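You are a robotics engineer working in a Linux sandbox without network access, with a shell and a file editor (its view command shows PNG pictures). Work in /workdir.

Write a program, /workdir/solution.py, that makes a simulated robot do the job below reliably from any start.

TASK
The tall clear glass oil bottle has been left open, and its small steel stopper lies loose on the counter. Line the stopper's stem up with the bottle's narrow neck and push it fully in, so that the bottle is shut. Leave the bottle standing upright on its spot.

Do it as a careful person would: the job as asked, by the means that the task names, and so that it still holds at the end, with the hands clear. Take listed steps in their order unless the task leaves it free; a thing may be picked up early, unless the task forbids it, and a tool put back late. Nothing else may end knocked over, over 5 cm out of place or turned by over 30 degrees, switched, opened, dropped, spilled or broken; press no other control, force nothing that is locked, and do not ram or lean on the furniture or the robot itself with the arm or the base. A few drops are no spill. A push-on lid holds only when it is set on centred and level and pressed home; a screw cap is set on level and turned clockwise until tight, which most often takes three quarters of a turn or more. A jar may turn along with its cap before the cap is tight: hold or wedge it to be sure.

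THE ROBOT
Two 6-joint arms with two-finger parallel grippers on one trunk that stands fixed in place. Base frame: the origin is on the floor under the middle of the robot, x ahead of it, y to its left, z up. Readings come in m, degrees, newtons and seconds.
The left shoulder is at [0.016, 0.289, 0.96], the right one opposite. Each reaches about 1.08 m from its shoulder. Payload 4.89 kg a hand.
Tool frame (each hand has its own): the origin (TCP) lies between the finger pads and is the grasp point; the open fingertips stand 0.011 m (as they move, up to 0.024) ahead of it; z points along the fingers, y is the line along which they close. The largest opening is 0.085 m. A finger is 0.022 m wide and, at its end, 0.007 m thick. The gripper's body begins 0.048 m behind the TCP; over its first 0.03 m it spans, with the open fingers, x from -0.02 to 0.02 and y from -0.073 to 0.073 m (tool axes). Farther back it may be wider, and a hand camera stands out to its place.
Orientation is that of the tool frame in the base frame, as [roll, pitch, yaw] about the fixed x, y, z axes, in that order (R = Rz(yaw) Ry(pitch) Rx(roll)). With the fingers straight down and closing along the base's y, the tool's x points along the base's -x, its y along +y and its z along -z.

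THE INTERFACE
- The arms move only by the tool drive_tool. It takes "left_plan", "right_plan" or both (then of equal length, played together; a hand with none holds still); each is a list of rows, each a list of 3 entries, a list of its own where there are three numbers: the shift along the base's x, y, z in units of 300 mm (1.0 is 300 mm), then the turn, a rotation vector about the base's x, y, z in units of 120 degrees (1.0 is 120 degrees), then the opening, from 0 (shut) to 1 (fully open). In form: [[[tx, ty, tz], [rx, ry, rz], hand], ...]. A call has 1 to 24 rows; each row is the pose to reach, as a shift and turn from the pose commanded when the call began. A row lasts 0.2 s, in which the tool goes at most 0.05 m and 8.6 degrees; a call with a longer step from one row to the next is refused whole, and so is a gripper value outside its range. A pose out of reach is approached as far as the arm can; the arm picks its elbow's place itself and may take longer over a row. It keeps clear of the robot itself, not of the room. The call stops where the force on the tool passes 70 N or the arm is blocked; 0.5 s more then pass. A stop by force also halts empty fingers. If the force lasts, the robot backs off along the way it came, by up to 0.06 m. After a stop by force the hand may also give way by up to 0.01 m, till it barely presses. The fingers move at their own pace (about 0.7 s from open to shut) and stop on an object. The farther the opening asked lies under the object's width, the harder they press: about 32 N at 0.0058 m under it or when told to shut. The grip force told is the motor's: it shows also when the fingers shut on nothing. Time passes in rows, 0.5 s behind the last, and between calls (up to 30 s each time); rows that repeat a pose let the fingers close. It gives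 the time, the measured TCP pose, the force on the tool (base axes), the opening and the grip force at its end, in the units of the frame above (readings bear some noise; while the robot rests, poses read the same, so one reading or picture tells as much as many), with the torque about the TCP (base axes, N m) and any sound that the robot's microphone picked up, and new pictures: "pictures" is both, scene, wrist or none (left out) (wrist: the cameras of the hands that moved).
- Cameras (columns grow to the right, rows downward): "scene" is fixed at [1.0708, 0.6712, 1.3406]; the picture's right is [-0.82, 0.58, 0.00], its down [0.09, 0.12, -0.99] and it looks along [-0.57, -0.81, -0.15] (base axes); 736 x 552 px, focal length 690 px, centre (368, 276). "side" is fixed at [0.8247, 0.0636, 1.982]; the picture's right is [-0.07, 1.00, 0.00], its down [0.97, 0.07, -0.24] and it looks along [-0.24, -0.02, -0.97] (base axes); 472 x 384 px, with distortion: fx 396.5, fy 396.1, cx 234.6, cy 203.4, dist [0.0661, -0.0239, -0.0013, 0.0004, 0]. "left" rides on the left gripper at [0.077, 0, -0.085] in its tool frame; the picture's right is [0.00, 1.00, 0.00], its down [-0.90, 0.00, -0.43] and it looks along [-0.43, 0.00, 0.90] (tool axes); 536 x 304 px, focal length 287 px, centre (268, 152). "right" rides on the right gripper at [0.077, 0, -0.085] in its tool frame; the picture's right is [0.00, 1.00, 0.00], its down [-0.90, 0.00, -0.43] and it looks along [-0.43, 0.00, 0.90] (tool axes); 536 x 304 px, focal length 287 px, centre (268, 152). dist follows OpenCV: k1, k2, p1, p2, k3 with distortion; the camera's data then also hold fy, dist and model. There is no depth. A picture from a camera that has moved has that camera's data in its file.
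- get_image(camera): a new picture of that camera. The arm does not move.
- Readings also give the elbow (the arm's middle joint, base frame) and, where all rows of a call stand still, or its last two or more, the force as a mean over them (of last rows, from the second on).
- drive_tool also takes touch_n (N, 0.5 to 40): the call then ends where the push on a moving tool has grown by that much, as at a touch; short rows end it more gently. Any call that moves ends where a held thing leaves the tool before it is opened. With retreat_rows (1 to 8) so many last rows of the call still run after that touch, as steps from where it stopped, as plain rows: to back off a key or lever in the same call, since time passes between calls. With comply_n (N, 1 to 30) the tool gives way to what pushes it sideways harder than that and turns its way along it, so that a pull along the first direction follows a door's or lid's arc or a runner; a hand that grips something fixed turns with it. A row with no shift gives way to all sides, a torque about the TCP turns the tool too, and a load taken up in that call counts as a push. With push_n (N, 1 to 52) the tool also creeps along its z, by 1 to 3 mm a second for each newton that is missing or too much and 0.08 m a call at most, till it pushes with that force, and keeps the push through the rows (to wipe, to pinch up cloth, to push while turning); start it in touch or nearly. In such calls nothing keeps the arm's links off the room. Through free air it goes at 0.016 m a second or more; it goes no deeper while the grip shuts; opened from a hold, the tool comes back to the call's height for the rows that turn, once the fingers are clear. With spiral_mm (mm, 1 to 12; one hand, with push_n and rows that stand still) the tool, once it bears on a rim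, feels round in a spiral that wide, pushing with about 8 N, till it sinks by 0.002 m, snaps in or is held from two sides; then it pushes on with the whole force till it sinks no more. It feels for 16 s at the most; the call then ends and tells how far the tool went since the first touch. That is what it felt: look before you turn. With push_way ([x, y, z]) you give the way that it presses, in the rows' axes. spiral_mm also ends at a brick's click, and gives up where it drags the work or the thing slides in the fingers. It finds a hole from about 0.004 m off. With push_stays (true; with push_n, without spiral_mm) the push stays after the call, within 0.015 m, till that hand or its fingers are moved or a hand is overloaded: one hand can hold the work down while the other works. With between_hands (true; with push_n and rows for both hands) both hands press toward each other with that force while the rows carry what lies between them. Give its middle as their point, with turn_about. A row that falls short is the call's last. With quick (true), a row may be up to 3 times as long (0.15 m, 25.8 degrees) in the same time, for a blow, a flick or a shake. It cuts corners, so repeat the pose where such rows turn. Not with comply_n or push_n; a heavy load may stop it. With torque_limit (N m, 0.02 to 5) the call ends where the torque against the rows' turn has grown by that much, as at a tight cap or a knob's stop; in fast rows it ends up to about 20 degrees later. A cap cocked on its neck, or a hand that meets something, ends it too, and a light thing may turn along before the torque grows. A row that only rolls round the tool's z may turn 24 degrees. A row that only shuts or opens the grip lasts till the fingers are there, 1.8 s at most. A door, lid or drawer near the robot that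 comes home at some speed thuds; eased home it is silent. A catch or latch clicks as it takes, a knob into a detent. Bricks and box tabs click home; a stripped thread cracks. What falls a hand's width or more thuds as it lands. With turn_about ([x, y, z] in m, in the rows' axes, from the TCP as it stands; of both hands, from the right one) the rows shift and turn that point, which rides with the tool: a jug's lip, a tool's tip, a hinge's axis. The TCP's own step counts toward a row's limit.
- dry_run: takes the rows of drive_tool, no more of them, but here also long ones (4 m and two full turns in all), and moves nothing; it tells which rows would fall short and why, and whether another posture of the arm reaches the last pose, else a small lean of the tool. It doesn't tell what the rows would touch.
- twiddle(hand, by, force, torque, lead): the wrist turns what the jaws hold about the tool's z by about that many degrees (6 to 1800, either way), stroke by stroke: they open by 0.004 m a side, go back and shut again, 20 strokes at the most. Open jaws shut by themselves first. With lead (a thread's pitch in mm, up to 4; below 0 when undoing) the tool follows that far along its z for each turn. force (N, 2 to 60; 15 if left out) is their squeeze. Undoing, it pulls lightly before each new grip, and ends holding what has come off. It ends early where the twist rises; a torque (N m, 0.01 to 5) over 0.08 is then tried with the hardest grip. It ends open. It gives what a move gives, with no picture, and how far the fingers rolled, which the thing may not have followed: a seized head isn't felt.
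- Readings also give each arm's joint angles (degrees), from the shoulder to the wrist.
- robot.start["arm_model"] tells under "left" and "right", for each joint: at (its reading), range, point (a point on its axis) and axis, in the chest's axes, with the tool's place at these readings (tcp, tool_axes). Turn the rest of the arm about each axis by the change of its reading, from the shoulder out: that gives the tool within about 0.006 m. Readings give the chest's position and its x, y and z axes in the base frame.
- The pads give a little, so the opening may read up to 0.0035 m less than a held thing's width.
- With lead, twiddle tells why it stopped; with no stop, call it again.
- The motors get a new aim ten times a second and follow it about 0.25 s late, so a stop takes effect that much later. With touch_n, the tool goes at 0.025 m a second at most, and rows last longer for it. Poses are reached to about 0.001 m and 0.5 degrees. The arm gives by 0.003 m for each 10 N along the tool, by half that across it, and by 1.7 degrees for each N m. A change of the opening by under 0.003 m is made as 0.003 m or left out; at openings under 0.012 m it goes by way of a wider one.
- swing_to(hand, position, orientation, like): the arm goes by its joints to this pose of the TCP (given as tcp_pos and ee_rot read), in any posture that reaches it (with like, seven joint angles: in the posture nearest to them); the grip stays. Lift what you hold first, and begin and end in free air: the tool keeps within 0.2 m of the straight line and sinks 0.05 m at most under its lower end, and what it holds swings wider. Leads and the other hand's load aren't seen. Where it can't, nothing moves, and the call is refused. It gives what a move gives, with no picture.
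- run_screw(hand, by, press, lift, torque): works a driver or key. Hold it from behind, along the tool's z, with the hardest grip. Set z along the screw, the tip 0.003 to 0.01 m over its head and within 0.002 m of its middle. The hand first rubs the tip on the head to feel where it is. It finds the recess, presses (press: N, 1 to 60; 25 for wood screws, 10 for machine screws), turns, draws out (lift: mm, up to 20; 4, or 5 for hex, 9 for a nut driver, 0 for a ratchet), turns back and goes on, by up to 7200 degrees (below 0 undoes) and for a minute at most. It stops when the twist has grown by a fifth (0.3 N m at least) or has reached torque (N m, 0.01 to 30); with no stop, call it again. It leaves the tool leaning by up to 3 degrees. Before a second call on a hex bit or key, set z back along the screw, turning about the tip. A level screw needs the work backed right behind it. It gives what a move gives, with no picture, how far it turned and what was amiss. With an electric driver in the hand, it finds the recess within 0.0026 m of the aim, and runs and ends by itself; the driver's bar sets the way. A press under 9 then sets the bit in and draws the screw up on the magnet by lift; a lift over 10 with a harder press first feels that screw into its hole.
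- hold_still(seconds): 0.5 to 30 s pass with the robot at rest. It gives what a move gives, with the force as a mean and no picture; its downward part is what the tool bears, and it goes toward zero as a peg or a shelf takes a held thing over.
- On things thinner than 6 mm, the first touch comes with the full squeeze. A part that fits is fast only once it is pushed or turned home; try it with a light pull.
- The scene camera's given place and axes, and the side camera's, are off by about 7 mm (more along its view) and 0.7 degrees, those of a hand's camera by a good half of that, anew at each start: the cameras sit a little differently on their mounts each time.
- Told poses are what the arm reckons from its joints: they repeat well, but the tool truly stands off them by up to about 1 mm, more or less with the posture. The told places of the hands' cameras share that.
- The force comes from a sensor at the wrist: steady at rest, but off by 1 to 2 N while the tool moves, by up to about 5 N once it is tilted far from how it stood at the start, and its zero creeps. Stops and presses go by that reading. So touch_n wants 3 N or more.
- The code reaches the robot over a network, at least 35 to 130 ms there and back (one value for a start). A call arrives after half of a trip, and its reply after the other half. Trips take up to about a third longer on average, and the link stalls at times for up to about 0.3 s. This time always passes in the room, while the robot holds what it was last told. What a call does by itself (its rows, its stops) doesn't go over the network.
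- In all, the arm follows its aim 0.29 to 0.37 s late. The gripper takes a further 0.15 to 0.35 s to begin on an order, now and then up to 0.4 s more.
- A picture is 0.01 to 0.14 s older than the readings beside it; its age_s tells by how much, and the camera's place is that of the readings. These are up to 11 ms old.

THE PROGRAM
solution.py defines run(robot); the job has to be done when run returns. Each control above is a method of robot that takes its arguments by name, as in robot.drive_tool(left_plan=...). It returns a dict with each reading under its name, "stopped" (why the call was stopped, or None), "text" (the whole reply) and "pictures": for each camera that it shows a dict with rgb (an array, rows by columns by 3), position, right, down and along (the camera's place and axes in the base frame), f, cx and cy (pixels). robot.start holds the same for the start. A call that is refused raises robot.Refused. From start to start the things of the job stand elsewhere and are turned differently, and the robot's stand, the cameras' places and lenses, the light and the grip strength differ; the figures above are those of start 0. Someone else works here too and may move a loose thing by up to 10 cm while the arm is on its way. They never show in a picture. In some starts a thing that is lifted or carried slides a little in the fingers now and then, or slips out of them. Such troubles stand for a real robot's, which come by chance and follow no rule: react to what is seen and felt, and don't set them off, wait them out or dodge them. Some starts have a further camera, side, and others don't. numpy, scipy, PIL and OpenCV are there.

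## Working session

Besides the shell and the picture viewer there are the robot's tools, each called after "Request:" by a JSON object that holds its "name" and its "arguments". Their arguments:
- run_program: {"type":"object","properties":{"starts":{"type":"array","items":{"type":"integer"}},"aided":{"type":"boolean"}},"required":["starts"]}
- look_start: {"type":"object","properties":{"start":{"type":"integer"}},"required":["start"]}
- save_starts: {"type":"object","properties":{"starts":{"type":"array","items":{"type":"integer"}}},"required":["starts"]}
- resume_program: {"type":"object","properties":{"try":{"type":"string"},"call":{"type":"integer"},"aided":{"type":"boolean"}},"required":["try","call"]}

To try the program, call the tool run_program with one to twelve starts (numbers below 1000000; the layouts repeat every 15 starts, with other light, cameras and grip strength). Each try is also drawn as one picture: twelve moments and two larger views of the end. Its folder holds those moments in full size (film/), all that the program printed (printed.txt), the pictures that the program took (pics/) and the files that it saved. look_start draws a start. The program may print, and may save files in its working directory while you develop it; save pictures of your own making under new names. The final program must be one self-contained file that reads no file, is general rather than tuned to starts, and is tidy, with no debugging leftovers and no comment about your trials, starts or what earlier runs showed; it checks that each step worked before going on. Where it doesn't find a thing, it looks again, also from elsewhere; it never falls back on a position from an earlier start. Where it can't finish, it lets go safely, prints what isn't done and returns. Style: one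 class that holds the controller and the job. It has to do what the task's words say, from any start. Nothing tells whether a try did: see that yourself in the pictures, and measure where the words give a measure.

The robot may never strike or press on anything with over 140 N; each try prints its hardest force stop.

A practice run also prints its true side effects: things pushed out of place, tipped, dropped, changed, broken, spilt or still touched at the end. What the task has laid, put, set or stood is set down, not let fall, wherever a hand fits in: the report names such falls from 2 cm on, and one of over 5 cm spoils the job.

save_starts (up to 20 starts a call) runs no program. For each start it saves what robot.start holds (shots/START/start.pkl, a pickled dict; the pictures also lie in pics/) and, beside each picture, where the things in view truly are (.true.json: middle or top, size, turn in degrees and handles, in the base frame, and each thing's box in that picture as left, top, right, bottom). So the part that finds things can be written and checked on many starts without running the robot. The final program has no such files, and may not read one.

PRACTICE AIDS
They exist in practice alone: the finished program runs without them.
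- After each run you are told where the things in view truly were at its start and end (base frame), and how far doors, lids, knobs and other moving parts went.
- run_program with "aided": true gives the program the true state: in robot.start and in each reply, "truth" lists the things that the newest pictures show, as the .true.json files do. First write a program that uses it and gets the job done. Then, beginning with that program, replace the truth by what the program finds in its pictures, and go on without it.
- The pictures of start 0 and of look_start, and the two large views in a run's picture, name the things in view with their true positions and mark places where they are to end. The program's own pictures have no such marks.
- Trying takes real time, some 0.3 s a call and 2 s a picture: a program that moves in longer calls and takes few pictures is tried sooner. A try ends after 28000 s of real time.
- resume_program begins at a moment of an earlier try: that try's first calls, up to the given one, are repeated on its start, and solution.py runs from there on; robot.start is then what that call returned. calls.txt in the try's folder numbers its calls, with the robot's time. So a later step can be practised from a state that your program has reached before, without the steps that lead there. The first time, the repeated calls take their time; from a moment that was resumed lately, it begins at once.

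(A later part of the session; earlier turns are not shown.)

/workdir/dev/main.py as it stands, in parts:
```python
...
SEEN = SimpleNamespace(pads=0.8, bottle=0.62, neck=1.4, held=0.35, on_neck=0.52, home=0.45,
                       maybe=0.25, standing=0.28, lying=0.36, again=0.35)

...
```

```bash
cd /workdir; grep -B1 '^locate_again RAISED' runs/043_start120/log.txt | grep -o 'score=[0-9.]*'; for r in 042_start99 043_start112 043_start117 043_start119; do echo $r; grep -v '^pic' runs/$r/log.txt | grep -E "^(plan_grasp|locate_again|pick RAISED)|touch_n': 5" | sed -E 's/\(.*\) -> //; s/stopped in row ([0-9]+).*/STOP\1/; s/before=\[[^]]*\]//' | cut -c1-170 | tail -n +4 | head -16; done
```

```text
score=0.3498
score=0.3349
score=0.3085
score=0.3454
042_start99
plan_grasp {hand=right tcp=[ 0.9994 -0.227   0.9429] rot=z[ 0.406  0.406 -0.819]  cost=31.15 skew=0.6376 seatable=True}  [1.7s]
locate_again {centre=[ 1.0054 -0.2231  0.9296] rot=z[-0.655 -0.752 -0.076] score=0.4801}  [0.2s]
 drive right 13 {'touch_n': 5} 96.4 [0.996, -0.2324, 0.9507] [-179.8, -35.2, 45.0] F [-2.2, 1.8, 1.2] w 0.0552 STOP13
plan_grasp {hand=right tcp=[ 1.0004 -0.225   0.9438] rot=z[ 0.242  0.242 -0.94 ]  cost=34.06 skew=1.86 seatable=True}  [1.8s]
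locate_again {centre=[ 1.0056 -0.222   0.9304] rot=z[-0.677 -0.718 -0.161] score=0.6141}  [0.2s]
 drive right 14 {'touch_n': 5} 141.1 [0.9995, -0.2272, 0.9517] [179.8, -20.2, 44.8] F [-1.2, 1.6, 2.0] w 0.0552 STOP14
plan_grasp {hand=right tcp=[ 0.997  -0.225   0.9457] rot=z[ 0.605  0.379 -0.7  ]  cost=40.78 skew=5.23 seatable=True}  [1.8s]
locate_again {centre=[ 1.0061 -0.2217  0.9305] rot=z[-0.68  -0.712 -0.174] score=0.58}  [0.2s]
 drive right 13 {'touch_n': 5} 184.7 [0.9967, -0.2277, 0.9471] [168.7, -44.7, 48.0] F [-1.7, 1.9, 0.8] w 0.0548 STOP13
043_start112
plan_grasp {hand=right tcp=[ 0.9505 -0.0163  0.9412] rot=z[ 0.211  0.366 -0.906]  cost=82.63 skew=4.431 seatable=False}  [2.9s]
locate_again {centre=[ 0.9556 -0.0141  0.9318] rot=z[ 0.377  0.829 -0.414] score=0.4584}  [0.2s]
 drive right 14 {'touch_n': 5} 97.7 [0.9523, -0.0184, 0.9545] [-179.9, 24.8, -119.9] F [0.4, -0.7, 1.1] w 0.0551 STOP13
plan_grasp {hand=right tcp=[ 0.9498 -0.0174  0.9403] rot=z[ 0.321  0.557 -0.766]  cost=89.78 skew=4.511 seatable=False}  [2.5s]
locate_again {centre=[ 0.9491 -0.0142  0.9318] rot=z[ 0.385  0.826 -0.411] score=0.543}  [0.2s]
 drive right 13 {'touch_n': 5} 148.8 [0.9445, -0.0214, 0.9509] [180.0, -39.9, 60.0] F [0.3, -2.0, -0.9] w 0.0551 STOP13
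plan_grasp {hand=right tcp=[ 0.9461 -0.0138  0.9475] rot=z[ 0.324  0.181 -0.929]  cost=96.39 skew=2.83 seatable=False}  [2.5s]
locate_again {centre=[ 0.9506 -0.0147  0.9319] rot=z[ 0.367  0.826 -0.427] score=0.4726}  [0.2s]
 drive right 13 {'touch_n': 5} 205.1 [0.9469, -0.0125, 0.9479] [163.5, -14.6, 78.9] F [0.1, -2.2, 0.8] w 0.0551  
plan_grasp {hand=left tcp=[ 0.7329 -0.1277  0.9387] rot=z[ 0.542 -0.542 -0.643]  cost=4.465 skew=0.6523 seatable=True}  [1.0s]
locate_again {centre=[ 0.7347 -0.1303  0.9247] rot=z[-0.    0.03  1.  ] score=0.5289}  [0.1s]
 drive left 12 {'touch_n': 5} 297.5 [0.7311, -0.1267, 0.9391] [179.8, -50.3, -45.0] F [-0.5, -2.4, 1.4] w 0.0551  
plan_grasp {hand=left tcp=[0.7925 0.1385 0.9392] rot=z[ 0.587 -0.492 -0.643]  cost=4.422 skew=1.034 seatable=True}  [1.5s]
locate_again {centre=[0.794  0.1348 0.9246] rot=z[ 0.021 -0.013  1.   ] score=0.5475}  [0.2s]
 drive left 12 {'touch_n': 5} 350.6 [0.7898, 0.1385, 0.9392] [179.8, -49.8, -39.5] F [-0.8, -2.1, 1.6] w 0.0551  
043_start117
plan_grasp {hand=right tcp=[ 0.9571 -0.151   0.9403] rot=z[ 0.492  0.413 -0.766]  cost=31.97 skew=0.226 seatable=True}  [2.2s]
locate_again {centre=[ 0.9659 -0.1509  0.9316] rot=z[-0.719 -0.598 -0.353] score=0.5724}  [0.2s]
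 drive right 13 {'touch_n': 5} 98.8 [0.9513, -0.1598, 0.9536] [179.9, -40.3, 40.1] F [2.4, 0.7, 0.9] w 0.0553 STOP12
plan_grasp {hand=right tcp=[ 0.9586 -0.15    0.9412] rot=z[ 0.324  0.272 -0.906]  cost=35.17 skew=0.1116 seatable=True}  [2.1s]
locate_again {centre=[ 0.9658 -0.1501  0.9314] rot=z[-0.74  -0.586 -0.329] score=0.5754}  [0.2s]
 drive right 13 {'touch_n': 5} 152.2 [0.9566, -0.157, 0.9539] [180.0, -24.8, 40.0] F [2.1, 0.3, 1.4] w 0.0553 STOP12
plan_grasp {hand=right tcp=[ 0.959  -0.1523  0.9439] rot=z[ 0.332  0.561 -0.759]  cost=40.86 skew=5.083 seatable=True}  [2.1s]
locate_again {centre=[ 0.9678 -0.1526  0.9316] rot=z[-0.703 -0.618 -0.351] score=0.5443}  [0.2s]
 drive right 12 {'touch_n': 5} 206.0 [0.9586, -0.1657, 0.9578] [-169.8, -39.5, 43.6] F [2.4, 0.3, -0.1] w 0.0553 STOP11
plan_grasp {hand=right tcp=[ 0.9557 -0.1483  0.9439] rot=z[ 0.61   0.229 -0.759]  cost=43.97 skew=7.021 seatable=True}  [2.0s]
locate_again {centre=[ 0.9649 -0.15    0.9314] rot=z[-0.73  -0.604 -0.321] score=0.5571}  [0.2s]
 drive right 13 {'touch_n': 5} 259.5 [0.9548, -0.1534, 0.9486] [169.4, -39.7, 36.7] F [1.7, 1.2, 1.6] w 0.0553 STOP13
plan_grasp {hand=left tcp=[ 0.8445 -0.082   0.9408] rot=z[ 0.539 -0.196 -0.819]  cost=16.87 skew=3.887 seatable=True}  [1.4s]
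locate_again {centre=[ 0.8452 -0.0831  0.9315] rot=z[-0.899  0.272 -0.343] score=0.4038}  [0.2s]
 drive left 12 {'touch_n': 5} 402.7 [0.8382, -0.0807, 0.9412] [-180.0, 34.8, 160.3] F [-1.1, 0.7, -1.1] w 0.0553  
043_start119
plan_grasp {hand=left tcp=[0.9521 0.2365 0.9395] rot=z[ 0.062 -0.704 -0.707]  cost=16.74 skew=4.175 seatable=True}  [2.3s]
locate_again {centre=[0.9519 0.227  0.9317] rot=z[-0.012  0.924 -0.382] score=0.6848}  [0.2s]
 drive left 13 {'touch_n': 5} 103.5 [0.9506, 0.246, 0.9538] [-179.8, -45.2, -85.0] F [-2.0, -1.6, 1.7] w 0.0551 STOP12
plan_grasp {hand=left tcp=[0.952  0.2376 0.9363] rot=z[ 0.075 -0.863 -0.5  ]  cost=17.33 skew=3.356 seatable=True}  [2.1s]
locate_again {centre=[0.9508 0.2275 0.9319] rot=z[-0.005  0.892 -0.452] score=0.564}  [0.2s]
 drive left 12 {'touch_n': 5} 149.9 [0.9492, 0.2545, 0.9513] [-179.9, -59.9, -85.3] F [-2.4, -1.3, 2.5] w 0.0551 STOP10
plan_grasp {hand=left tcp=[0.9528 0.2353 0.9411] rot=z[ 0.044 -0.498 -0.866]  cost=18.26 skew=3.308 seatable=True}  [1.8s]
locate_again {centre=[0.9519 0.2279 0.9319] rot=z[-0.04   0.902 -0.43 ] score=0.6373}  [0.2s]
 drive left 13 {'touch_n': 5} 194.4 [0.9519, 0.24, 0.9549] [179.6, -29.9, -85.0] F [-1.7, -0.9, 1.2] w 0.0551 STOP12
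plan_grasp {hand=left tcp=[0.9501 0.2336 0.9448] rot=z[ 0.188 -0.314 -0.931]  cost=25.18 skew=4.254 seatable=True}  [2.2s]
locate_again {centre=[0.9537 0.2263 0.9319] rot=z[-0.032  0.899 -0.437] score=0.5407}  [0.2s]
 drive left 13 {'touch_n': 5} 242.9 [0.9504, 0.2326, 0.9501] [171.5, 19.6, 97.3] F [-0.3, -0.9, 1.4] w 0.0551 STOP13
```

```bash
cd /workdir; sed -i 's/lying=0.36, again=0.35)/lying=0.36, again=0.32)/' dev/main.py; grep -n 'again=' dev/main.py; awk 'length>108{print FILENAME": "FNR": "length}' dev/main.py; cp dev/main.py dev/main_v10.py; cp dev/main.py solution.py; python3 -c "import solution"; rm -rf __pycache__; sed -n '/def inspect/,/return None/p' solution.py; grep -n -i -E 'open\(|pickle|truth|trial|dbg|TEST' solution.py
```

```text
51:                       maybe=0.25, standing=0.28, lying=0.36, again=0.32)
    def inspect(self, spot):
        """Give the stopper's pose if two close views show it at spot, or four where two leave doubt.

        Spots far to the side are looked at from the middle, where the hand has room.
        """
        headings = np.multiply([15, 60, 35, -10], -1 if abs(spot[1]) > 0.2 else 1)
        for hand in ("left", "right") if spot[1] > -0.2 else ("right", "left"):
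            self.to_station(OTHER[hand])
            try:
                views = self.look_twice(hand, spot, headings[:2], (50, 60), 0.19)
                stopper = self.search_stopper(views, spot)
                if SEEN.maybe < stopper.score <= SEEN.lying:
                    views += self.look_twice(hand, stopper.centre, headings[2:], (40, 60), 0.19)
                    stopper = self.search_stopper(views, stopper.centre)
                least = SEEN.standing if angle(stopper.rot[:, 2], UP) < 10 else SEEN.lying
                return stopper if stopper.score > least else None
            except RuntimeError as trouble:
                print(f"No close view: {trouble}.")
        return None
```

Request:
{"name": "run_program", "arguments": {"starts": [248,249,250,251,252,253,254,255,256,257,258,259]}}

```text
start 248: the program ran to its end; ended at 86 s after 42 calls; force stops 0; side effects: none; picture: runs/044_start248/film.png
truly, at the start (base frame, m): glass oil bottle middle [0.868, 0.06, 1.048], turned 160.0 degrees
truly, at the end (base frame, m): glass oil bottle middle [0.868, 0.06, 1.048], turned 160.0 degrees; oil bottle stopper middle [0.868, 0.06, 1.197], turned -115.0 degrees
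truly, parts that move: cutlery drawer slides from 0 (shut) to 420 (open) mm: 0 at the start, 0 to 0 on the way, 0 at the end; kitchen scale tare button slides from 0 (shut) to 2 (open) mm: -0 at the start, -0 to -0 on the way, -0 at the end
The bottle is shut.

start 249: the program ran to its end; ended at 98 s after 44 calls; force stops 0; side effects: none; picture: runs/044_start249/film.png
truly, at the start (base frame, m): glass oil bottle middle [0.952, 0.051, 1.048], turned -59.0 degrees
truly, at the end (base frame, m): glass oil bottle middle [0.952, 0.051, 1.048], turned -59.0 degrees; oil bottle stopper middle [0.952, 0.051, 1.197], turned -89.0 degrees
truly, parts that move: cutlery drawer slides from 0 (shut) to 420 (open) mm: 0 at the start, 0 to 0 on the way, 0 at the end; kitchen scale tare button slides from 0 (shut) to 2 (open) mm: -0 at the start, -0 to -0 on the way, -0 at the end
The bottle is shut.

start 250: the program ran to its end; ended at 109 s after 44 calls; force stops 0; side effects: none; picture: runs/044_start250/film.png
truly, at the start (base frame, m): glass oil bottle middle [0.933, 0.002, 1.048], turned 110.0 degrees
truly, at the end (base frame, m): glass oil bottle middle [0.933, 0.002, 1.048], turned 110.0 degrees; oil bottle stopper middle [0.933, 0.002, 1.197], turned -95.0 degrees
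truly, parts that move: cutlery drawer slides from 0 (shut) to 420 (open) mm: 0 at the start, 0 to 0 on the way, 0 at the end; kitchen scale tare button slides from 0 (shut) to 2 (open) mm: -0 at the start, -0 to -0 on the way, -0 at the end
The bottle is shut.

start 251: the program ran to its end; ended at 156 s after 83 calls; force stops 0; side effects: none; picture: runs/044_start251/film.png
truly, at the start (base frame, m): glass oil bottle middle [0.979, 0.01, 1.048], turned -87.0 degrees
truly, at the end (base frame, m): glass oil bottle middle [0.979, 0.01, 1.048], turned -87.0 degrees; oil bottle stopper middle [0.979, 0.01, 1.197], turned -128.0 degrees
truly, parts that move: cutlery drawer slides from 0 (shut) to 420 (open) mm: 0 at the start, 0 to 0 on the way, 0 at the end; kitchen scale tare button slides from 0 (shut) to 2 (open) mm: -0 at the start, -0 to -0 on the way, -0 at the end
The bottle is shut.

start 252: the program ran to its end; ended at 109 s after 49 calls; force stops 0; side effects: none; picture: runs/044_start252/film.png
truly, at the start (base frame, m): glass oil bottle middle [0.905, 0.188, 1.048], turned 83.0 degrees
truly, at the end (base frame, m): glass oil bottle middle [0.905, 0.188, 1.048], turned 83.0 degrees; oil bottle stopper middle [0.905, 0.188, 1.197], turned -95.0 degrees
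truly, parts that move: cutlery drawer slides from 0 (shut) to 420 (open) mm: 0 at the start, 0 to 0 on the way, 0 at the end; kitchen scale tare button slides from 0 (shut) to 2 (open) mm: -0 at the start, -0 to -0 on the way, -0 at the end
The bottle is shut.

start 253: the program ran to its end; ended at 112 s after 48 calls; force stops 0; side effects: none; picture: runs/044_start253/film.png
truly, at the start (base frame, m): glass oil bottle middle [0.938, 0.022, 1.048], turned 90.0 degrees
truly, at the end (base frame, m): glass oil bottle middle [0.938, 0.022, 1.048], turned 90.0 degrees; oil bottle stopper middle [0.938, 0.022, 1.197], turned -101.0 degrees
truly, parts that move: cutlery drawer slides from 0 (shut) to 420 (open) mm: 0 at the start, 0 to 0 on the way, 0 at the end; kitchen scale tare button slides from 0 (shut) to 2 (open) mm: -0 at the start, -0 to -0 on the way, -0 at the end
The bottle is shut.

start 254: the program ran to its end; ended at 100 s after 44 calls; force stops 0; side effects: none; picture: runs/044_start254/film.png
truly, at the start (base frame, m): glass oil bottle middle [0.891, 0.068, 1.048], turned 17.0 degrees
truly, at the end (base frame, m): glass oil bottle middle [0.891, 0.068, 1.048], turned 17.0 degrees; oil bottle stopper middle [0.891, 0.068, 1.197], turned -94.0 degrees
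truly, parts that move: cutlery drawer slides from 0 (shut) to 420 (open) mm: 0 at the start, 0 to 0 on the way, 0 at the end; kitchen scale tare button slides from 0 (shut) to 2 (open) mm: -0 at the start, -0 to -0 on the way, -0 at the end; linen drawer slides from 0 (shut) to 420 (open) mm: 0 at the start, 0 to 0 on the way, 0 at the end
The bottle is shut.

start 255: the program ran to its end; ended at 96 s after 44 calls; force stops 0; side effects: none; picture: runs/044_start255/film.png
truly, at the start (base frame, m): glass oil bottle middle [0.887, 0.124, 1.048], turned 52.0 degrees
truly, at the end (base frame, m): glass oil bottle middle [0.887, 0.124, 1.048], turned 52.0 degrees; oil bottle stopper middle [0.887, 0.124, 1.197], turned -95.0 degrees
truly, parts that move: cutlery drawer slides from 0 (shut) to 420 (open) mm: 0 at the start, 0 to 0 on the way, 0 at the end; kitchen scale tare button slides from 0 (shut) to 2 (open) mm: -0 at the start, -0 to -0 on the way, -0 at the end; linen drawer slides from 0 (shut) to 420 (open) mm: 0 at the start, 0 to 0 on the way, 0 at the end
The bottle is shut.

start 256: the program ran to its end; ended at 116 s after 52 calls; force stops 0; side effects: none; picture: runs/044_start256/film.png
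truly, at the start (base frame, m): glass oil bottle middle [0.95, 0.02, 1.048], turned -42.0 degrees
truly, at the end (base frame, m): glass oil bottle middle [0.95, 0.02, 1.048], turned -42.0 degrees; oil bottle stopper middle [0.95, 0.02, 1.197], turned -93.0 degrees
truly, parts that move: cutlery drawer slides from 0 (shut) to 420 (open) mm: 0 at the start, 0 to 0 on the way, 0 at the end; kitchen scale tare button slides from 0 (shut) to 2 (open) mm: -0 at the start, -0 to -0 on the way, -0 at the end
The bottle is shut.

start 257: the program ran to its end; ended at 100 s after 47 calls; force stops 0; side effects: none; picture: runs/044_start257/film.png
truly, at the start (base frame, m): glass oil bottle middle [0.877, 0.16, 1.048], turned 86.0 degrees
truly, at the end (base frame, m): glass oil bottle middle [0.877, 0.16, 1.048], turned 86.0 degrees; oil bottle stopper middle [0.877, 0.16, 1.197], turned -94.0 degrees
truly, parts that move: cutlery drawer slides from 0 (shut) to 420 (open) mm: 0 at the start, 0 to 0 on the way, 0 at the end; kitchen scale tare button slides from 0 (shut) to 2 (open) mm: -0 at the start, -0 to -0 on the way, -0 at the end
The bottle is shut.

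start 258: the program ran to its end; ended at 107 s after 51 calls; force stops 0; side effects: none; picture: runs/044_start258/film.png
truly, at the start (base frame, m): glass oil bottle middle [0.915, 0.135, 1.048], turned 110.0 degrees
truly, at the end (base frame, m): glass oil bottle middle [0.915, 0.135, 1.048], turned 110.0 degrees; oil bottle stopper middle [0.915, 0.135, 1.197], turned -94.0 degrees
truly, parts that move: cutlery drawer slides from 0 (shut) to 420 (open) mm: 0 at the start, 0 to 0 on the way, 0 at the end; kitchen scale tare button slides from 0 (shut) to 2 (open) mm: -0 at the start, -0 to -0 on the way, -0 at the end
The bottle is shut.

start 259: the program ran to its end; ended at 92 s after 43 calls; force stops 0; side effects: none; picture: runs/044_start259/film.png
truly, at the start (base frame, m): glass oil bottle middle [0.923, 0.187, 1.048], turned -172.0 degrees
truly, at the end (base frame, m): glass oil bottle middle [0.923, 0.187, 1.048], turned -172.0 degrees; oil bottle stopper middle [0.923, 0.187, 1.197], turned -95.0 degrees
truly, parts that move: cutlery drawer slides from 0 (shut) to 420 (open) mm: 0 at the start, 0 to 0 on the way, 0 at the end; kitchen scale tare button slides from 0 (shut) to 2 (open) mm: -0 at the start, -0 to -0 on the way, -0 at the end
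The bottle is shut.
```

```bash
cd /workdir && cmp solution.py dev/main_v10.py && echo same && wc -l solution.py && ls runs | tail -15 && ls runs/044_start251
```

```text
same
1107 solution.py
043_start121
043_start122
043_start123
044_start248
044_start249
044_start250
044_start251
044_start252
044_start253
044_start254
044_start255
044_start256
044_start257
044_start258
044_start259
calls.txt
film
film.png
pics
printed.txt
solution.py
```

```bash
cd /workdir && cat solution.py
```

```text
"""Shut the oil bottle: pick up its steel stopper, line it up with the neck and press it home.

One hand carries the stopper; the other hand's camera watches stopper and neck from the side.
Things are found by fitting their outlines to the pictures. Lengths are in m, angles in degrees.
"""
import itertools
from types import SimpleNamespace

import cv2
import numpy as np
from scipy.spatial.distance import cdist
from scipy.spatial.transform import Rotation

OTHER = {"left": "right", "right": "left"}
INWARD = {"left": -1, "right": 1}
UP = np.array([0.0, 0.0, 1.0])

# The counter: its height, the stretch of it that is searched, and the parts that get a look of their own.
COUNTER = 0.914
COUNTER_X = (0.62, 1.30)
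COUNTER_Y = (-0.60, 0.60)
COUNTER_PARTS = np.array([[0.87, y, COUNTER + 0.02] for y in (0, -0.3, 0.3)])

# The bottle: radius over height, and the steel ring under its lip.
BOTTLE_HEIGHT = 0.268
NECK_RADIUS = 0.0117
BOTTLE_PROFILE = ([0.0, 0.14, 0.202, BOTTLE_HEIGHT], [0.030, 0.030, NECK_RADIUS, NECK_RADIUS])
RING_RADIUS, RING_DROP = 0.0145, 0.021

# The stopper: a hollow cap with a bent spout. Its frame lies in the middle of the cap, with z
# toward the spout and x the way the spout bends.
CAP_RADIUS, TOP_RADIUS, MOUTH_RADIUS, CAP_HEIGHT = 0.0149, 0.0141, 0.0125, 0.0205
SPOUT_RADIUS = 0.00285
SPOUT = np.array([[0, 0, CAP_HEIGHT / 2], [0, 0, 0.0318], [0.0084, 0, 0.0518]])
OUTLINE_PARTS = np.repeat(np.eye(4), [36, 10, 10, 26], axis=1)  # near rim, far rim, sides, spout
RESTING_DOUBT = ([10, 20, 65, 88], [0, 0.3, 0.1, 0])  # over its tilt: it can't rest half tipped
SEATED_DEPTH = 0.0165
HOVER, LOWERING = 0.025, 0.06

# The hand.
FULL_OPENING = 0.085
READY = 0.65
FINGER_REACH, FINGER_HALF_WIDTH = 0.024, 0.011
FINGER_BALLS = 5
SHOULDER, ARM_REACH = np.array([0.016, 0.289]), 1.08
STRETCH_COST = ([14, 23, 35], [45, 5, 0])  # over the elbow's bend: a straight arm has no reach to spare

# The least match at which a thing counts as seen. A standing stopper mirrors the counter, so its edges
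# are faint; one on the neck needs less once it has been pressed home.
SEEN = SimpleNamespace(pads=0.8, bottle=0.62, neck=1.4, held=0.35, on_neck=0.52, home=0.45,
                       maybe=0.25, standing=0.28, lying=0.36, again=0.32)

# Each round of seating: the headings of its two views, the doubt about the neck's place, the most touches.
SEATING_ROUNDS = (((65, 5), 0.0011, 8), ((0, 50), 0.0016, 14), ((60, 15), 0.0022, 22))
ATTEMPTS = 14


def unit(vectors):
    return vectors / np.maximum(np.linalg.norm(vectors, axis=-1, keepdims=True), 1e-9)


def dot(a, b):
    return np.sum(a * b, axis=-1, keepdims=True)


def angle(a, b):
    return np.degrees(np.arccos(np.clip(dot(unit(a), unit(b))[..., 0], -1, 1)))


def combinations(*ranges):
    return [grid.ravel() for grid in np.meshgrid(*ranges, indexing="ij")]


def frames(heading, tilt, roll):
    """Frames whose z leans from the vertical by tilt toward heading, rolled about that z."""
    angles = np.stack(np.broadcast_arrays(heading, tilt, roll), axis=-1)
    return Rotation.from_euler("ZYZ", angles, degrees=True).as_matrix()


def hand_frames(leans):
    """Tool frames that point downward in all ways, with the pads' line leaning by one of leans."""
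    angles = combinations(np.arange(0, 360, 5), leans, np.arange(115, 246, 5))
    rots = Rotation.from_euler("ZXY", np.column_stack(angles), degrees=True).as_matrix()
    return rots[rots[:, 0, 2] > -0.3]


def climb(score, start, spread, rounds=8, count=160):
    """Maximise a score that rates many guesses at once (cross-entropy method)."""
    rng = np.random.default_rng(0)
    best = mean = np.array(start, float)
    cov = np.diag(np.square(spread))
    for _ in range(rounds):
        guesses = rng.multivariate_normal(mean, cov, count, method="eigh", check_valid="ignore")
        guesses[0] = best
        scores = score(guesses)
        elite = guesses[np.argsort(-scores)[:count // 8]]
        cov = 0.3 * cov + 0.7 * (elite - mean).T @ (elite - mean) / len(elite)
        best, mean = elite[0], elite.mean(axis=0)
    return best, scores.max()


class BottleCloser:
    """The controller and the job. A step that doesn't work out raises RuntimeError."""

    def __init__(self, robot):
        self.robot = robot
        self.state = robot.start
        self.opening = dict.fromkeys(OTHER, 1.0)
        self.lens = {}
        for hand in OTHER:
            picture, (tcp, rot) = robot.start["pictures"][hand], self.pose(hand)
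            axes = np.array([picture["right"], picture["down"], picture["along"]]).T
            self.lens[hand] = SimpleNamespace(
                place=(picture["position"] - tcp) @ rot, axes=rot.T @ axes, error=np.zeros(3))
        self.lip = None
        self.stations = {}
        self.first_views = [None, None]
        self.free_spot = None
        self.tried = []
        self.grip = None
        self.seater = None
        self.pressed_home = False

    # ---------------------------------------------------------------- arm model

    def pose(self, hand, state=None):
        state = state or self.state
        rot = Rotation.from_euler("xyz", state[f"{hand}_ee_rot"], degrees=True)
        return np.array(state[f"{hand}_tcp_pos"]), rot.as_matrix()

    def joints(self, hand):
        return np.array(self.state[f"{hand}_joint angles"])

    def limits(self, hand):
        """The joints' ranges, less a margin, with the elbow and the wrist never stretched."""
        low, high = np.array(self.robot.start["arm_model"][hand]["range"]).T
        low, high = np.minimum(low + 4, high), np.maximum(high - 4, low)
        low[3], low[5], high[5] = 14, 14, 166
        return low, high

    def chain(self, hand, joints):
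        """The tool's place and axes, and the joints' points and axes, for many postures."""
        start = self.robot.start
        model = start["arm_model"][hand]
        rot = np.tile(np.transpose(start["chest axes"]), (len(joints), 1, 1))
        origin = np.array(start["chest position"])
        points, axes = [], []
        for point, axis, turn in zip(model["point"], model["axis"], (joints - model["at"]).T):
            points.append(origin + rot @ point)
            axes.append(rot @ axis)
            rot = rot @ Rotation.from_rotvec(np.outer(turn, axis), degrees=True).as_matrix()
            origin = points[-1] - rot @ point
        return (origin + rot @ model["tcp"], rot @ np.transpose(model["tool_axes"]),
                np.stack(points, axis=1), np.stack(axes, axis=1))

    def solve(self, hand, tcps, rots):
        """Postures for many tool poses, and which of them are truly reached."""
        low, high = self.limits(hand)
        joints = np.tile([20.0, 25, 0, 80, 130, 90, 0], (len(tcps), 1))
        for _ in range(16):
            tcp, rot, points, axes = self.chain(hand, joints)
            error = np.hstack([tcps - tcp, 0.3 * (rots[:, :, 2] - rot[:, :, 2])])
            rates = np.concatenate([np.cross(axes, tcp[:, None] - points),
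                                    0.3 * np.cross(axes, rot[:, None, :, 2])], axis=2)
            normal = rates @ rates.transpose(0, 2, 1) + 1e-4 * np.eye(7)
            step = np.degrees(np.linalg.solve(normal, rates @ error[..., None])[..., 0])
            step /= np.maximum(1, np.abs(step).max(axis=1, keepdims=True) / 25)
            joints = np.clip(joints + step, low, high)
        roll = Rotation.from_matrix(rots @ rot.transpose(0, 2, 1)).as_rotvec(degrees=True)
        joints[:, 6] += dot(roll, axes[:, 6])[:, 0]
        return joints, (np.linalg.norm(error, axis=1) < 1e-3) & (np.abs(joints[:, 6]) < high[6])

    def balls(self, hand, joints, opening):
        """Balls that cover the fingers (they come first), the rest of the hand and the arm."""
        half = max(opening * FULL_OPENING / 2, CAP_RADIUS)
        tool = [(0, 0, 0.010, 0.018)]
        for y, z, radius in ((half + 0.002, 0.010, 0.013), (half + 0.004, -0.012, 0.014),
                             (half / 2 + 0.028, -0.038, 0.018), (half / 4 + 0.045, -0.068, 0.020),
                             (0.022, -0.072, 0.024)):
            tool += [(0, y, z, radius), (0, -y, z, radius)]
        tool += [(0, 0, z, 0.042) for z in (-0.11, -0.15, -0.19)]
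        tool += [(0.08, 0, -0.10, 0.032), (0.05, 0, -0.11, 0.02), (0, 0, -0.242, 0.058)]
        tool = np.array(tool)
        tcp, rot, points, _ = self.chain(hand, joints)
        centres = [tcp[:, None] + tool[:, :3] @ rot.transpose(0, 2, 1)]
        for a, b, count in ((3, 4, 6), (4, 5, 2), (5, 6, 1)):
            share = np.arange(count)[:, None] / count
            centres.append(points[:, None, a] * (1 - share) + points[:, None, b] * share)
        return np.concatenate(centres, axis=1), np.r_[tool[:, 3], np.full(6, 0.058), 0.071, 0.06, 0.06]

    def gaps(self, hand, joints, opening):
        """Free room round each ball: to the counter, to the bottle and to the other arm."""
        centres, radii = self.balls(hand, joints, opening)
        level = COUNTER + (BOTTLE_HEIGHT if self.lip is None else 0)
        counter = np.maximum(centres[..., 2] - level, COUNTER_X[0] - centres[..., 0])
        bottle = np.ones_like(counter)
        if self.lip is not None:
            offset = centres - self.lip
            glass = np.interp(offset[..., 2] + BOTTLE_HEIGHT - radii / 2, *BOTTLE_PROFILE)
            aside = np.maximum(np.linalg.norm(offset[..., :2], axis=-1) - glass, 0)
            bottle = np.hypot(aside, np.maximum(offset[..., 2], 0))
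        other = OTHER[hand]
        theirs, their_radii = self.balls(other, self.joints(other)[None], self.opening[other])
        arm = (cdist(centres.reshape(-1, 3), theirs[0]) - their_radii).min(axis=1) - 0.01
        return np.stack([counter, bottle, arm.reshape(counter.shape)], axis=-1) - radii[:, None]

    # ---------------------------------------------------------------- motion

    def drive(self, hand, rows, **options):
        """Play rows of shift and turn; tell whether they ran to their end."""
        plan = [[(shift / 0.3).tolist(), (turn / 120).tolist(), self.opening[hand]]
                for shift, turn in rows]
        self.state = self.robot.drive_tool(**{f"{hand}_plan": plan}, **options)
        return not self.state["stopped"]

    def shift(self, hand, offset, turn=np.zeros(3), step=0.02, **options):
        """Go straight by offset and turn; tell whether the move ran to its end."""
        count = int(max(np.linalg.norm(offset) / step, np.linalg.norm(turn) / 4)) + 1
        shares = np.linspace(0, 1, min(count, 24) + 1)[1:]
        return self.drive(hand, [(offset * s, turn * s) for s in shares], **options)

    def move(self, hand, tcp, rot, **options):
        """Go straight to a pose near by."""
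        now, now_rot = self.pose(hand)
        turn = Rotation.from_matrix(rot @ now_rot.T).as_rotvec(degrees=True)
        return self.shift(hand, tcp - now, turn, **options)

    def set_fingers(self, hand, opening):
        self.opening[hand] = opening
        self.shift(hand, np.zeros(3))

    @staticmethod
    def way_back(rots):
        """The shift that takes the fingers off what is before them: backward, but never down."""
        return np.maximum(-0.07 * rots[..., 2], [-1, -1, 0])

    def draw_back(self, hand):
        if not self.shift(hand, self.way_back(self.pose(hand)[1]), touch_n=10):
            raise RuntimeError(f"the {hand} hand met something as it drew back")

    def route(self, hand, goal):
        """A short curve through joint space from the present posture to goal that stays clear."""
        start, opening = self.joints(hand), self.opening[hand]
        low, high = self.limits(hand)

        def curves(bends, count):
            t = np.linspace(0, 1, count)[:, None]
            first = np.clip((2 * start + goal) / 3 + bends[:, :7], low, high)[:, None]
            second = np.clip((start + 2 * goal) / 3 + bends[:, 7:], low, high)[:, None]
            return (1 - t) ** 3 * start + 3 * t * (1 - t) * ((1 - t) * first + t * second) + t ** 3 * goal

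        def room(paths):
            gaps = self.gaps(hand, paths.reshape(-1, 7), opening)
            return gaps.min(axis=1).reshape(len(paths), -1, 3)

        wanted = np.minimum([0.04, 0.025, 0.025], room(np.array([[start, goal]]))[0].min(axis=0))

        def merit(bends):
            paths = curves(bends, 24)
            tcps = self.chain(hand, paths.reshape(-1, 7))[0].reshape(len(paths), -1, 3)
            length = np.linalg.norm(np.diff(tcps, axis=1), axis=2).sum(axis=1)
            lack = np.maximum(wanted - room(paths), 0).sum(axis=2)
            return -length - 3e-4 * np.linalg.norm(bends, axis=1) - 30 * lack.max(axis=1) - lack.sum(axis=1)

        for spread in (0, 10, 25, 45):
            bends = np.zeros(14)
            if spread:
                bends = climb(merit, bends, np.full(14, spread), rounds=10, count=128)[0]
            path = curves(bends[None], 300)
            if np.all(room(path)[0].min(axis=0) > wanted - np.maximum(0.25 * wanted, 0.003)):
                return path[0]
        raise RuntimeError(f"there is no clear way for the {hand} arm")

    def travel(self, hand, goal, step=0.035, slack=0.01):
        """Take the arm through free air to the posture goal; near the counter it ends gently."""
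        tcps, rots, _, _ = self.chain(hand, self.route(hand, goal))
        turns = Rotation.from_matrix(rots[1:] @ rots[:-1].transpose(0, 2, 1)).magnitude()
        rows = np.cumsum(np.maximum(np.linalg.norm(np.diff(tcps, axis=0), axis=1) / step,
                                    np.degrees(turns) / 6))
        marks = 1 + np.searchsorted(rows, np.linspace(0, rows[-1], int(rows[-1]) + 2)[1:])
        brisk = len(marks) - (3 if tcps[-1, 2] < COUNTER + 0.15 else 0)
        parts = [(marks[first:min(first + 24, brisk)], {}) for first in range(0, brisk, 24)]
        if brisk < len(marks):
            parts.append((marks[-3:], {"touch_n": 10}))
        for part, options in parts:
            now, now_rot = self.pose(hand)
            turns = Rotation.from_matrix(rots[part] @ now_rot.T).as_rotvec(degrees=True)
            if not self.drive(hand, zip(tcps[part] - now, turns), **options):
                raise RuntimeError(self.state["stopped"])
        if np.linalg.norm(self.pose(hand)[0] - tcps[-1]) > slack:
            raise RuntimeError(f"the {hand} arm fell short of its goal")

    def aim_camera(self, hand, target, heading, dip, distance, unlike=None):
        """Point a hand's camera at target from as near the wanted direction as the arm allows.

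        With unlike, the direction has to differ from that of an earlier view.
        """
        headings, dips, distances, rolls = combinations(
            heading + np.arange(-50, 51, 10), dip + np.arange(-20, 21, 10),
            distance * np.array([1, 1.2, 1.5]), np.arange(0, 360, 45))
        cameras = frames(headings, 90 + dips, rolls)
        sights = cameras[:, :, 2]
        rots = cameras @ self.lens[hand].axes.T
        eyes = target - distances[:, None] * sights
< truncated lines 305-804 >
....linalg.norm(offset) > 0.12:
            raise RuntimeError("neither hand can reach the stopper")
        rots = hand_frames([-40, 0, 40])
        middles = self.lip + unit(offset) * max(np.linalg.norm(offset), 0.052) - 0.012 * rots[:, :, 2]
        middles[:, 2] = COUNTER + 0.004 + self.finger_drop(rots, 0.007)
        options = []
        for hand, sense in itertools.product(OTHER, (1, -1)):
            way = sense * np.cross(UP, unit(offset))
            run_up = 0.04 + 0.035 * max(-way @ stopper.rot[:, 2], 0)
            stages = [middles + s * way for s in (-run_up, -run_up, 0, 0.06)]
            stages[0] += LOWERING * UP
            joints, usable = self.solve(hand, np.vstack(stages), np.vstack([rots] * 4))
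            gaps = self.gaps(hand, joints, 0)[:, FINGER_BALLS:, :2].min(axis=(1, 2))
            joints, room = joints.reshape(4, -1, 7), np.where(usable, gaps, 0).reshape(4, -1).min(axis=0)
            usable = (room > 0.008) & (np.ptp(joints[..., 6], axis=0) < 40)
            cost = np.linalg.norm(stages[-1] - self.free_spot, axis=1) - 5 * np.minimum(room, 0.025)
            for i in np.flatnonzero(usable):
                options.append(SimpleNamespace(hand=hand, before=joints[0, i], cost=cost[i],
                                               stroke=(run_up + 0.06) * way))
        if not options:
            raise RuntimeError("neither hand gets past the bottle to the stopper")
        return min(options, key=lambda option: option.cost)

    def plan_set_down(self):
        """A posture from which the held stopper is lowered onto the counter near where it first stood.

        It is best stood up, else laid with its spout toward the robot, so that it can be taken well.
        Failing both, it goes back to where it was taken from.
        """
        hand, held = self.grip.hand, self.grip.held
        rots = hand_frames([0])
        turned, offsets = rots @ held.rot, rots @ held.centre
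        axes = turned[:, :, 2]
        heights = np.maximum(self.overhang(turned), self.finger_drop(rots) + offsets[:, 2])
        falls = heights - self.cap_drop(turned)
        lying = 20 + 0.6 * np.abs(angle(axes, UP) - 112) + angle(axes * [1, 1, 0], np.array([-1, 0, 0]))
        awkward = np.minimum(4 * angle(axes, UP), lying) + 3000 * falls
        kinds, xs, ys = combinations(np.flatnonzero(falls < 0.015), [0, -0.055], [-0.06, 0, 0.06])
        places = np.c_[self.free_spot[0] + xs, self.free_spot[1] + ys, COUNTER + heights[kinds]]
        tcps = np.vstack([places - offsets[kinds], self.grip.tcp])
        rots = np.vstack([rots[kinds], [self.grip.rot]])
        cost = np.r_[awkward[kinds] + 150 * np.hypot(xs, ys), 1000]
        joints, usable = self.solve(hand, np.vstack([tcps + LOWERING * UP, tcps]), np.vstack([rots] * 2))
        gaps = self.gaps(hand, joints, READY)
        usable &= (gaps[:, FINGER_BALLS:, 0].min(axis=1) > 0.005) & (gaps[..., 1].min(axis=1) > 0.01)
        usable, joints = usable.reshape(2, -1).all(axis=0), joints[:len(rots)]
        if not usable.any():
            raise RuntimeError("there is no place within reach to put the stopper")
        cost += 0.1 * np.abs(joints - self.joints(hand)).max(axis=1)
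        return joints[usable][cost[usable].argmin()]

    # ---------------------------------------------------------------- the steps

    def width(self):
        return self.state[f"{self.grip.hand}_width"]

    def check_hold(self):
        if abs(self.width() - 2 * CAP_RADIUS) > 0.003:
            raise RuntimeError("the fingers don't hold the stopper by its cap")

    def locate_again(self, hand, stopper):
        """The stopper's pose as the hand sees it just before it reaches in."""
        view = self.picture(hand)
        again = self.fit_stopper([view], stopper.centre, stopper.rot, 0.003, 2, 10)
        if again.score < SEEN.again:
            raise RuntimeError("the stopper is no longer where it lay")
        lowest = self.lowest_point(stopper)
        rise = (COUNTER if lowest < COUNTER + 0.007 else lowest) - self.lowest_point(again)
        sight = again.centre - view.eye
        again.centre = again.centre + sight * rise / sight[2]
        return again

    def close_on(self, hand, stopper, rot):
        """Reach in from just in front of the stopper and shut the fingers on its cap."""
        tcp = self.grasp_places(stopper, rot[None])[0]
        self.grip = SimpleNamespace(hand=hand, tcp=tcp, rot=rot, held=None, lifted=False)
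        if not self.move(hand, tcp, rot, step=0.005, touch_n=5):
            if np.linalg.norm(self.pose(hand)[0] - tcp) > 0.009:
                raise RuntimeError("the hand met something on its way to the stopper")
            self.shift(hand, 0.002 * UP)
        self.set_fingers(hand, 0.0)
        if self.width() < 0.003:
            raise RuntimeError("the fingers shut on nothing")
        self.grip.held = self.held(stopper, *self.pose(hand))

    def pick(self, stopper, grasp):
        """Take the loose stopper and lift it off its support."""
        self.to_station(OTHER[grasp.hand])
        self.opening[grasp.hand] = READY if grasp.skew < 22 else 1.0
        self.travel(grasp.hand, grasp.before)
        stopper = self.locate_again(grasp.hand, stopper)
        self.tried.append(grasp.rot)
        self.close_on(grasp.hand, stopper, grasp.rot)
        self.tried.clear()
        self.grip.lifted = True
        self.shift(grasp.hand, 0.03 * UP, step=0.015)
        self.check_hold()

    def nudge(self, stopper):
        """Push a stopper that lies too near the bottle to be taken out into the open."""
        plan = self.plan_nudge(stopper)
        self.to_station(OTHER[plan.hand])
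        self.set_fingers(plan.hand, 0.0)
        self.travel(plan.hand, plan.before)
        if self.shift(plan.hand, -LOWERING * UP, step=0.004, touch_n=4):
            self.shift(plan.hand, plan.stroke, step=0.005, touch_n=4)
        self.shift(plan.hand, LOWERING * UP, touch_n=10)

    def carry(self):
        """Take the held stopper to just over the neck."""
        hand = self.grip.hand
        self.follow_bottle(OTHER[hand])
        posture = self.plan_seating(hand, self.grip.held)
        if posture is None:
            self.tried.append(self.grip.rot)
            raise RuntimeError("the stopper can't be stood on the neck from this grasp")
        self.travel(hand, posture, step=0.025)
        self.check_hold()

    def look_at_neck(self, viewer, headings):
        """Two close side views of the neck; the viewer then makes room for the other hand."""
        views = self.look_twice(viewer, self.lip + 0.012 * UP, headings, (-12, -12), 0.18)
        self.draw_back(viewer)
        return views

    def measure(self, headings):
        """Find the neck, and the stopper's pose in the fingers, where it may have slid."""
        held = self.grip.held
        views = self.look_at_neck(OTHER[self.grip.hand], headings)
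        self.check_hold()
        lip, score = self.fit_neck(views, self.lip)
        if score < SEEN.neck:
            raise RuntimeError("the bottle's neck isn't seen under the stopper")
        self.lip = lip
        tcp, rot = self.pose(self.grip.hand)
        slides = np.array([[0, 0, 0], [0, 0, 0.007], [0.006, 0, 0.002], [-0.006, 0, 0.002]])
        fits = [self.fit_stopper(views, centre, rot @ held.rot, 0.003, 6, 30, grip=(tcp, rot))
                for centre in tcp + (held.centre * [1, 0, 1] + slides) @ rot.T]
        fit = max(fits, key=lambda fit: fit.score)
        if fit.score < SEEN.held:
            raise RuntimeError("the stopper isn't seen well in the fingers")
        mouth = fit.centre - fit.rot[:, 2] * CAP_HEIGHT / 2
        held.rot = self.held(fit, tcp, rot).rot
        held.centre = (mouth - tcp) @ rot + held.rot[:, 2] * CAP_HEIGHT / 2

    def mouth_offset(self):
        """From the bottle's lip to the open end of the held stopper."""
        held, (tcp, rot) = self.grip.held, self.pose(self.grip.hand)
        return tcp + rot @ (held.centre - held.rot[:, 2] * CAP_HEIGHT / 2) - self.lip

    def line_up(self, headings):
        """Bring the stopper upright over the neck, and measure till it is seen to be so."""
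        hand, held = self.grip.hand, self.grip.held
        for tolerance in (3, 4, 5, 6):
            self.measure(headings)
            rot = self.pose(hand)[1]
            axis = rot @ held.rot[:, 2]
            if angle(axis, UP) < tolerance and np.linalg.norm(self.mouth_offset() - HOVER * UP) < 0.015:
                return
            rot = Rotation.align_vectors([UP], [axis])[0].as_matrix() @ rot
            if self.seatings(hand, held, rot[None], [0.005, -0.004])[1].all():
                self.move(hand, self.cap_place(-HOVER) - rot @ held.centre, rot, touch_n=6)
            else:
                self.carry()
            headings = headings[::-1]
        raise RuntimeError("the stopper doesn't come upright over the neck")

    def feel_for_neck(self, doubt, touches):
        """Lower the stopper lightly where the neck most likely is, till it slides over the lip.

        Each touch on the rim makes that place less likely. Tells whether the neck was found.
        """
        hand, steps = self.grip.hand, np.linspace(-0.0045, 0.0045, 46)
        places = np.column_stack(combinations(steps, steps, [0]))
        belief = np.exp(-0.5 * np.sum((places / doubt) ** 2, axis=1))
        catches = np.exp(-(cdist(places, places) / 0.0008) ** 4)
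        self.shift(hand, 0.006 * UP - self.mouth_offset(), step=0.005, touch_n=4)
        for _ in range(touches):
            if self.mouth_offset()[2] > 0.008:
                break
            self.shift(hand, places[(catches @ belief).argmax()] + 0.003 * UP - self.mouth_offset())
            self.shift(hand, -0.010 * UP, step=0.002, touch_n=4)
            self.check_hold()
            offset = self.mouth_offset()
            if offset[2] < -0.004:
                return True
            if offset[2] > 0.003:
                break
            belief *= 1 - 0.9 * np.exp(-(np.linalg.norm((places - offset)[:, :2], axis=1) / 0.0008) ** 4)
        return False

    def seat(self):
        """Slide the held stopper over the neck."""
        hand = self.grip.hand
        self.seater = hand
        for headings, doubt, touches in SEATING_ROUNDS:
            self.line_up(headings)
            if self.feel_for_neck(doubt, touches):
                self.grip.lifted = False
                return
            self.shift(hand, (HOVER - min(self.mouth_offset()[2], 0)) * UP)
        raise RuntimeError("the stopper doesn't find the neck")

    def press(self):
        """Push the stopper straight down, harder if need be, till it snaps home."""
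        hand = self.grip.hand
        free = self.state[f"{hand}_ft_force"][2]
        for force in (22, 35):
            load = self.state[f"{hand}_ft_force"][2] - free
            way = np.clip(self.mouth_offset()[2] + SEATED_DEPTH + 0.014, 0.006, 0.03)
            self.shift(hand, -way * UP, step=0.002, touch_n=float(np.clip(force - load, 5, 40)))
            if "snap" in str(self.state.get("heard")):
                self.pressed_home = True
                break
        self.shift(hand, 0.00015 * max(self.state[f"{hand}_ft_force"][2] - free - 3, 0) * UP)

    def press_again(self, stopper):
        """Reach in again from where the hand drew back, and press the stopper once more."""
        self.close_on(self.seater, stopper, self.pose(self.seater)[1])
        self.check_hold()
        self.press()
        self.pressed_home = True

    def set_down(self):
        """Put what the hand carries on the counter: at a planned place, else below it, off the bottle."""
        hand, way = self.grip.hand, LOWERING + 0.006
        self.seater = None
        try:
            self.follow_bottle(OTHER[hand])
            self.travel(hand, self.plan_set_down(), step=0.025)
        except (RuntimeError, self.robot.Refused) as trouble:
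            print(f"The stopper doesn't get to a planned place: {trouble}.")
            tcp, rot = self.pose(hand)
            if np.linalg.norm((tcp - self.lip)[:2]) < 0.06:
                self.shift(hand, 0.01 * UP - 0.09 * unit(rot[:, 2] * [1, 1, 0]), touch_n=5)
            way = self.pose(hand)[0][2] - COUNTER
        if self.width() > 0.003:
            self.shift(hand, -way * UP, step=0.004, touch_n=3)

    def let_go(self):
        """Open the working hand and draw it back; a carried stopper is set down first."""
        if self.grip is None:
            return
        hand = self.grip.hand
        if self.grip.lifted and self.width() > 0.003:
            self.set_down()
        self.grip = None
        self.set_fingers(hand, max(READY, min(self.state[f"{hand}_width"] / FULL_OPENING + 0.25, 1.0)))
        self.draw_back(hand)

    def stopper_on_neck(self):
        """The stopper's pose, if side views show it on the bottle."""
        views = self.look_at_neck(OTHER[self.seater], (5, 45))
        fits = [self.fit_stopper(views, self.cap_place(depth), frames(0, 0, spin), 0.002, 3, 60)
                for depth, spin in zip(*combinations([SEATED_DEPTH, 0.008], [0, 120, 240]))]
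        stopper = self.best_fit(views, fits)
        return stopper if stopper.score > (SEEN.home if self.pressed_home else SEEN.on_neck) else None

    def advance(self):
        """Do what is left to do, as things stand; tell whether the bottle is seen to be shut."""
        self.let_go()
        stopper = self.stopper_on_neck() if self.seater else None
        if stopper is None:
            self.seater, self.pressed_home = None, False
            stopper = self.find_things()
            grasp = self.plan_grasp(stopper)
            if grasp is None:
                self.nudge(stopper)
                return False
            self.pick(stopper, grasp)
            if grasp.seatable:
                self.carry()
                self.seat()
                self.press()
        elif self.pressed_home and self.lip[2] - self.lowest_point(stopper) > SEATED_DEPTH - 0.004:
            return True
        else:
            self.press_again(stopper)
        return False

    def run(self):
        """Work till the bottle is seen to be shut or no attempt is left; then take the hands away."""
        shut = False
        for _ in range(ATTEMPTS):
            try:
                shut = self.advance()
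            except (RuntimeError, self.robot.Refused) as trouble:
                print(f"Trying again: {trouble}.")
            except LookupError as trouble:
                print(f"Giving up: {trouble}.")
                break
            if shut:
                break
        try:
            self.let_go()
            for hand in ("right", "left"):
                self.to_station(hand)
        except (RuntimeError, self.robot.Refused) as trouble:
            print(f"The hands aren't back at their stations: {trouble}.")
        print("The bottle is shut." if shut else "Not done: the stopper isn't seen to be home on the neck.")


def run(robot):
    BottleCloser(robot).run()
```

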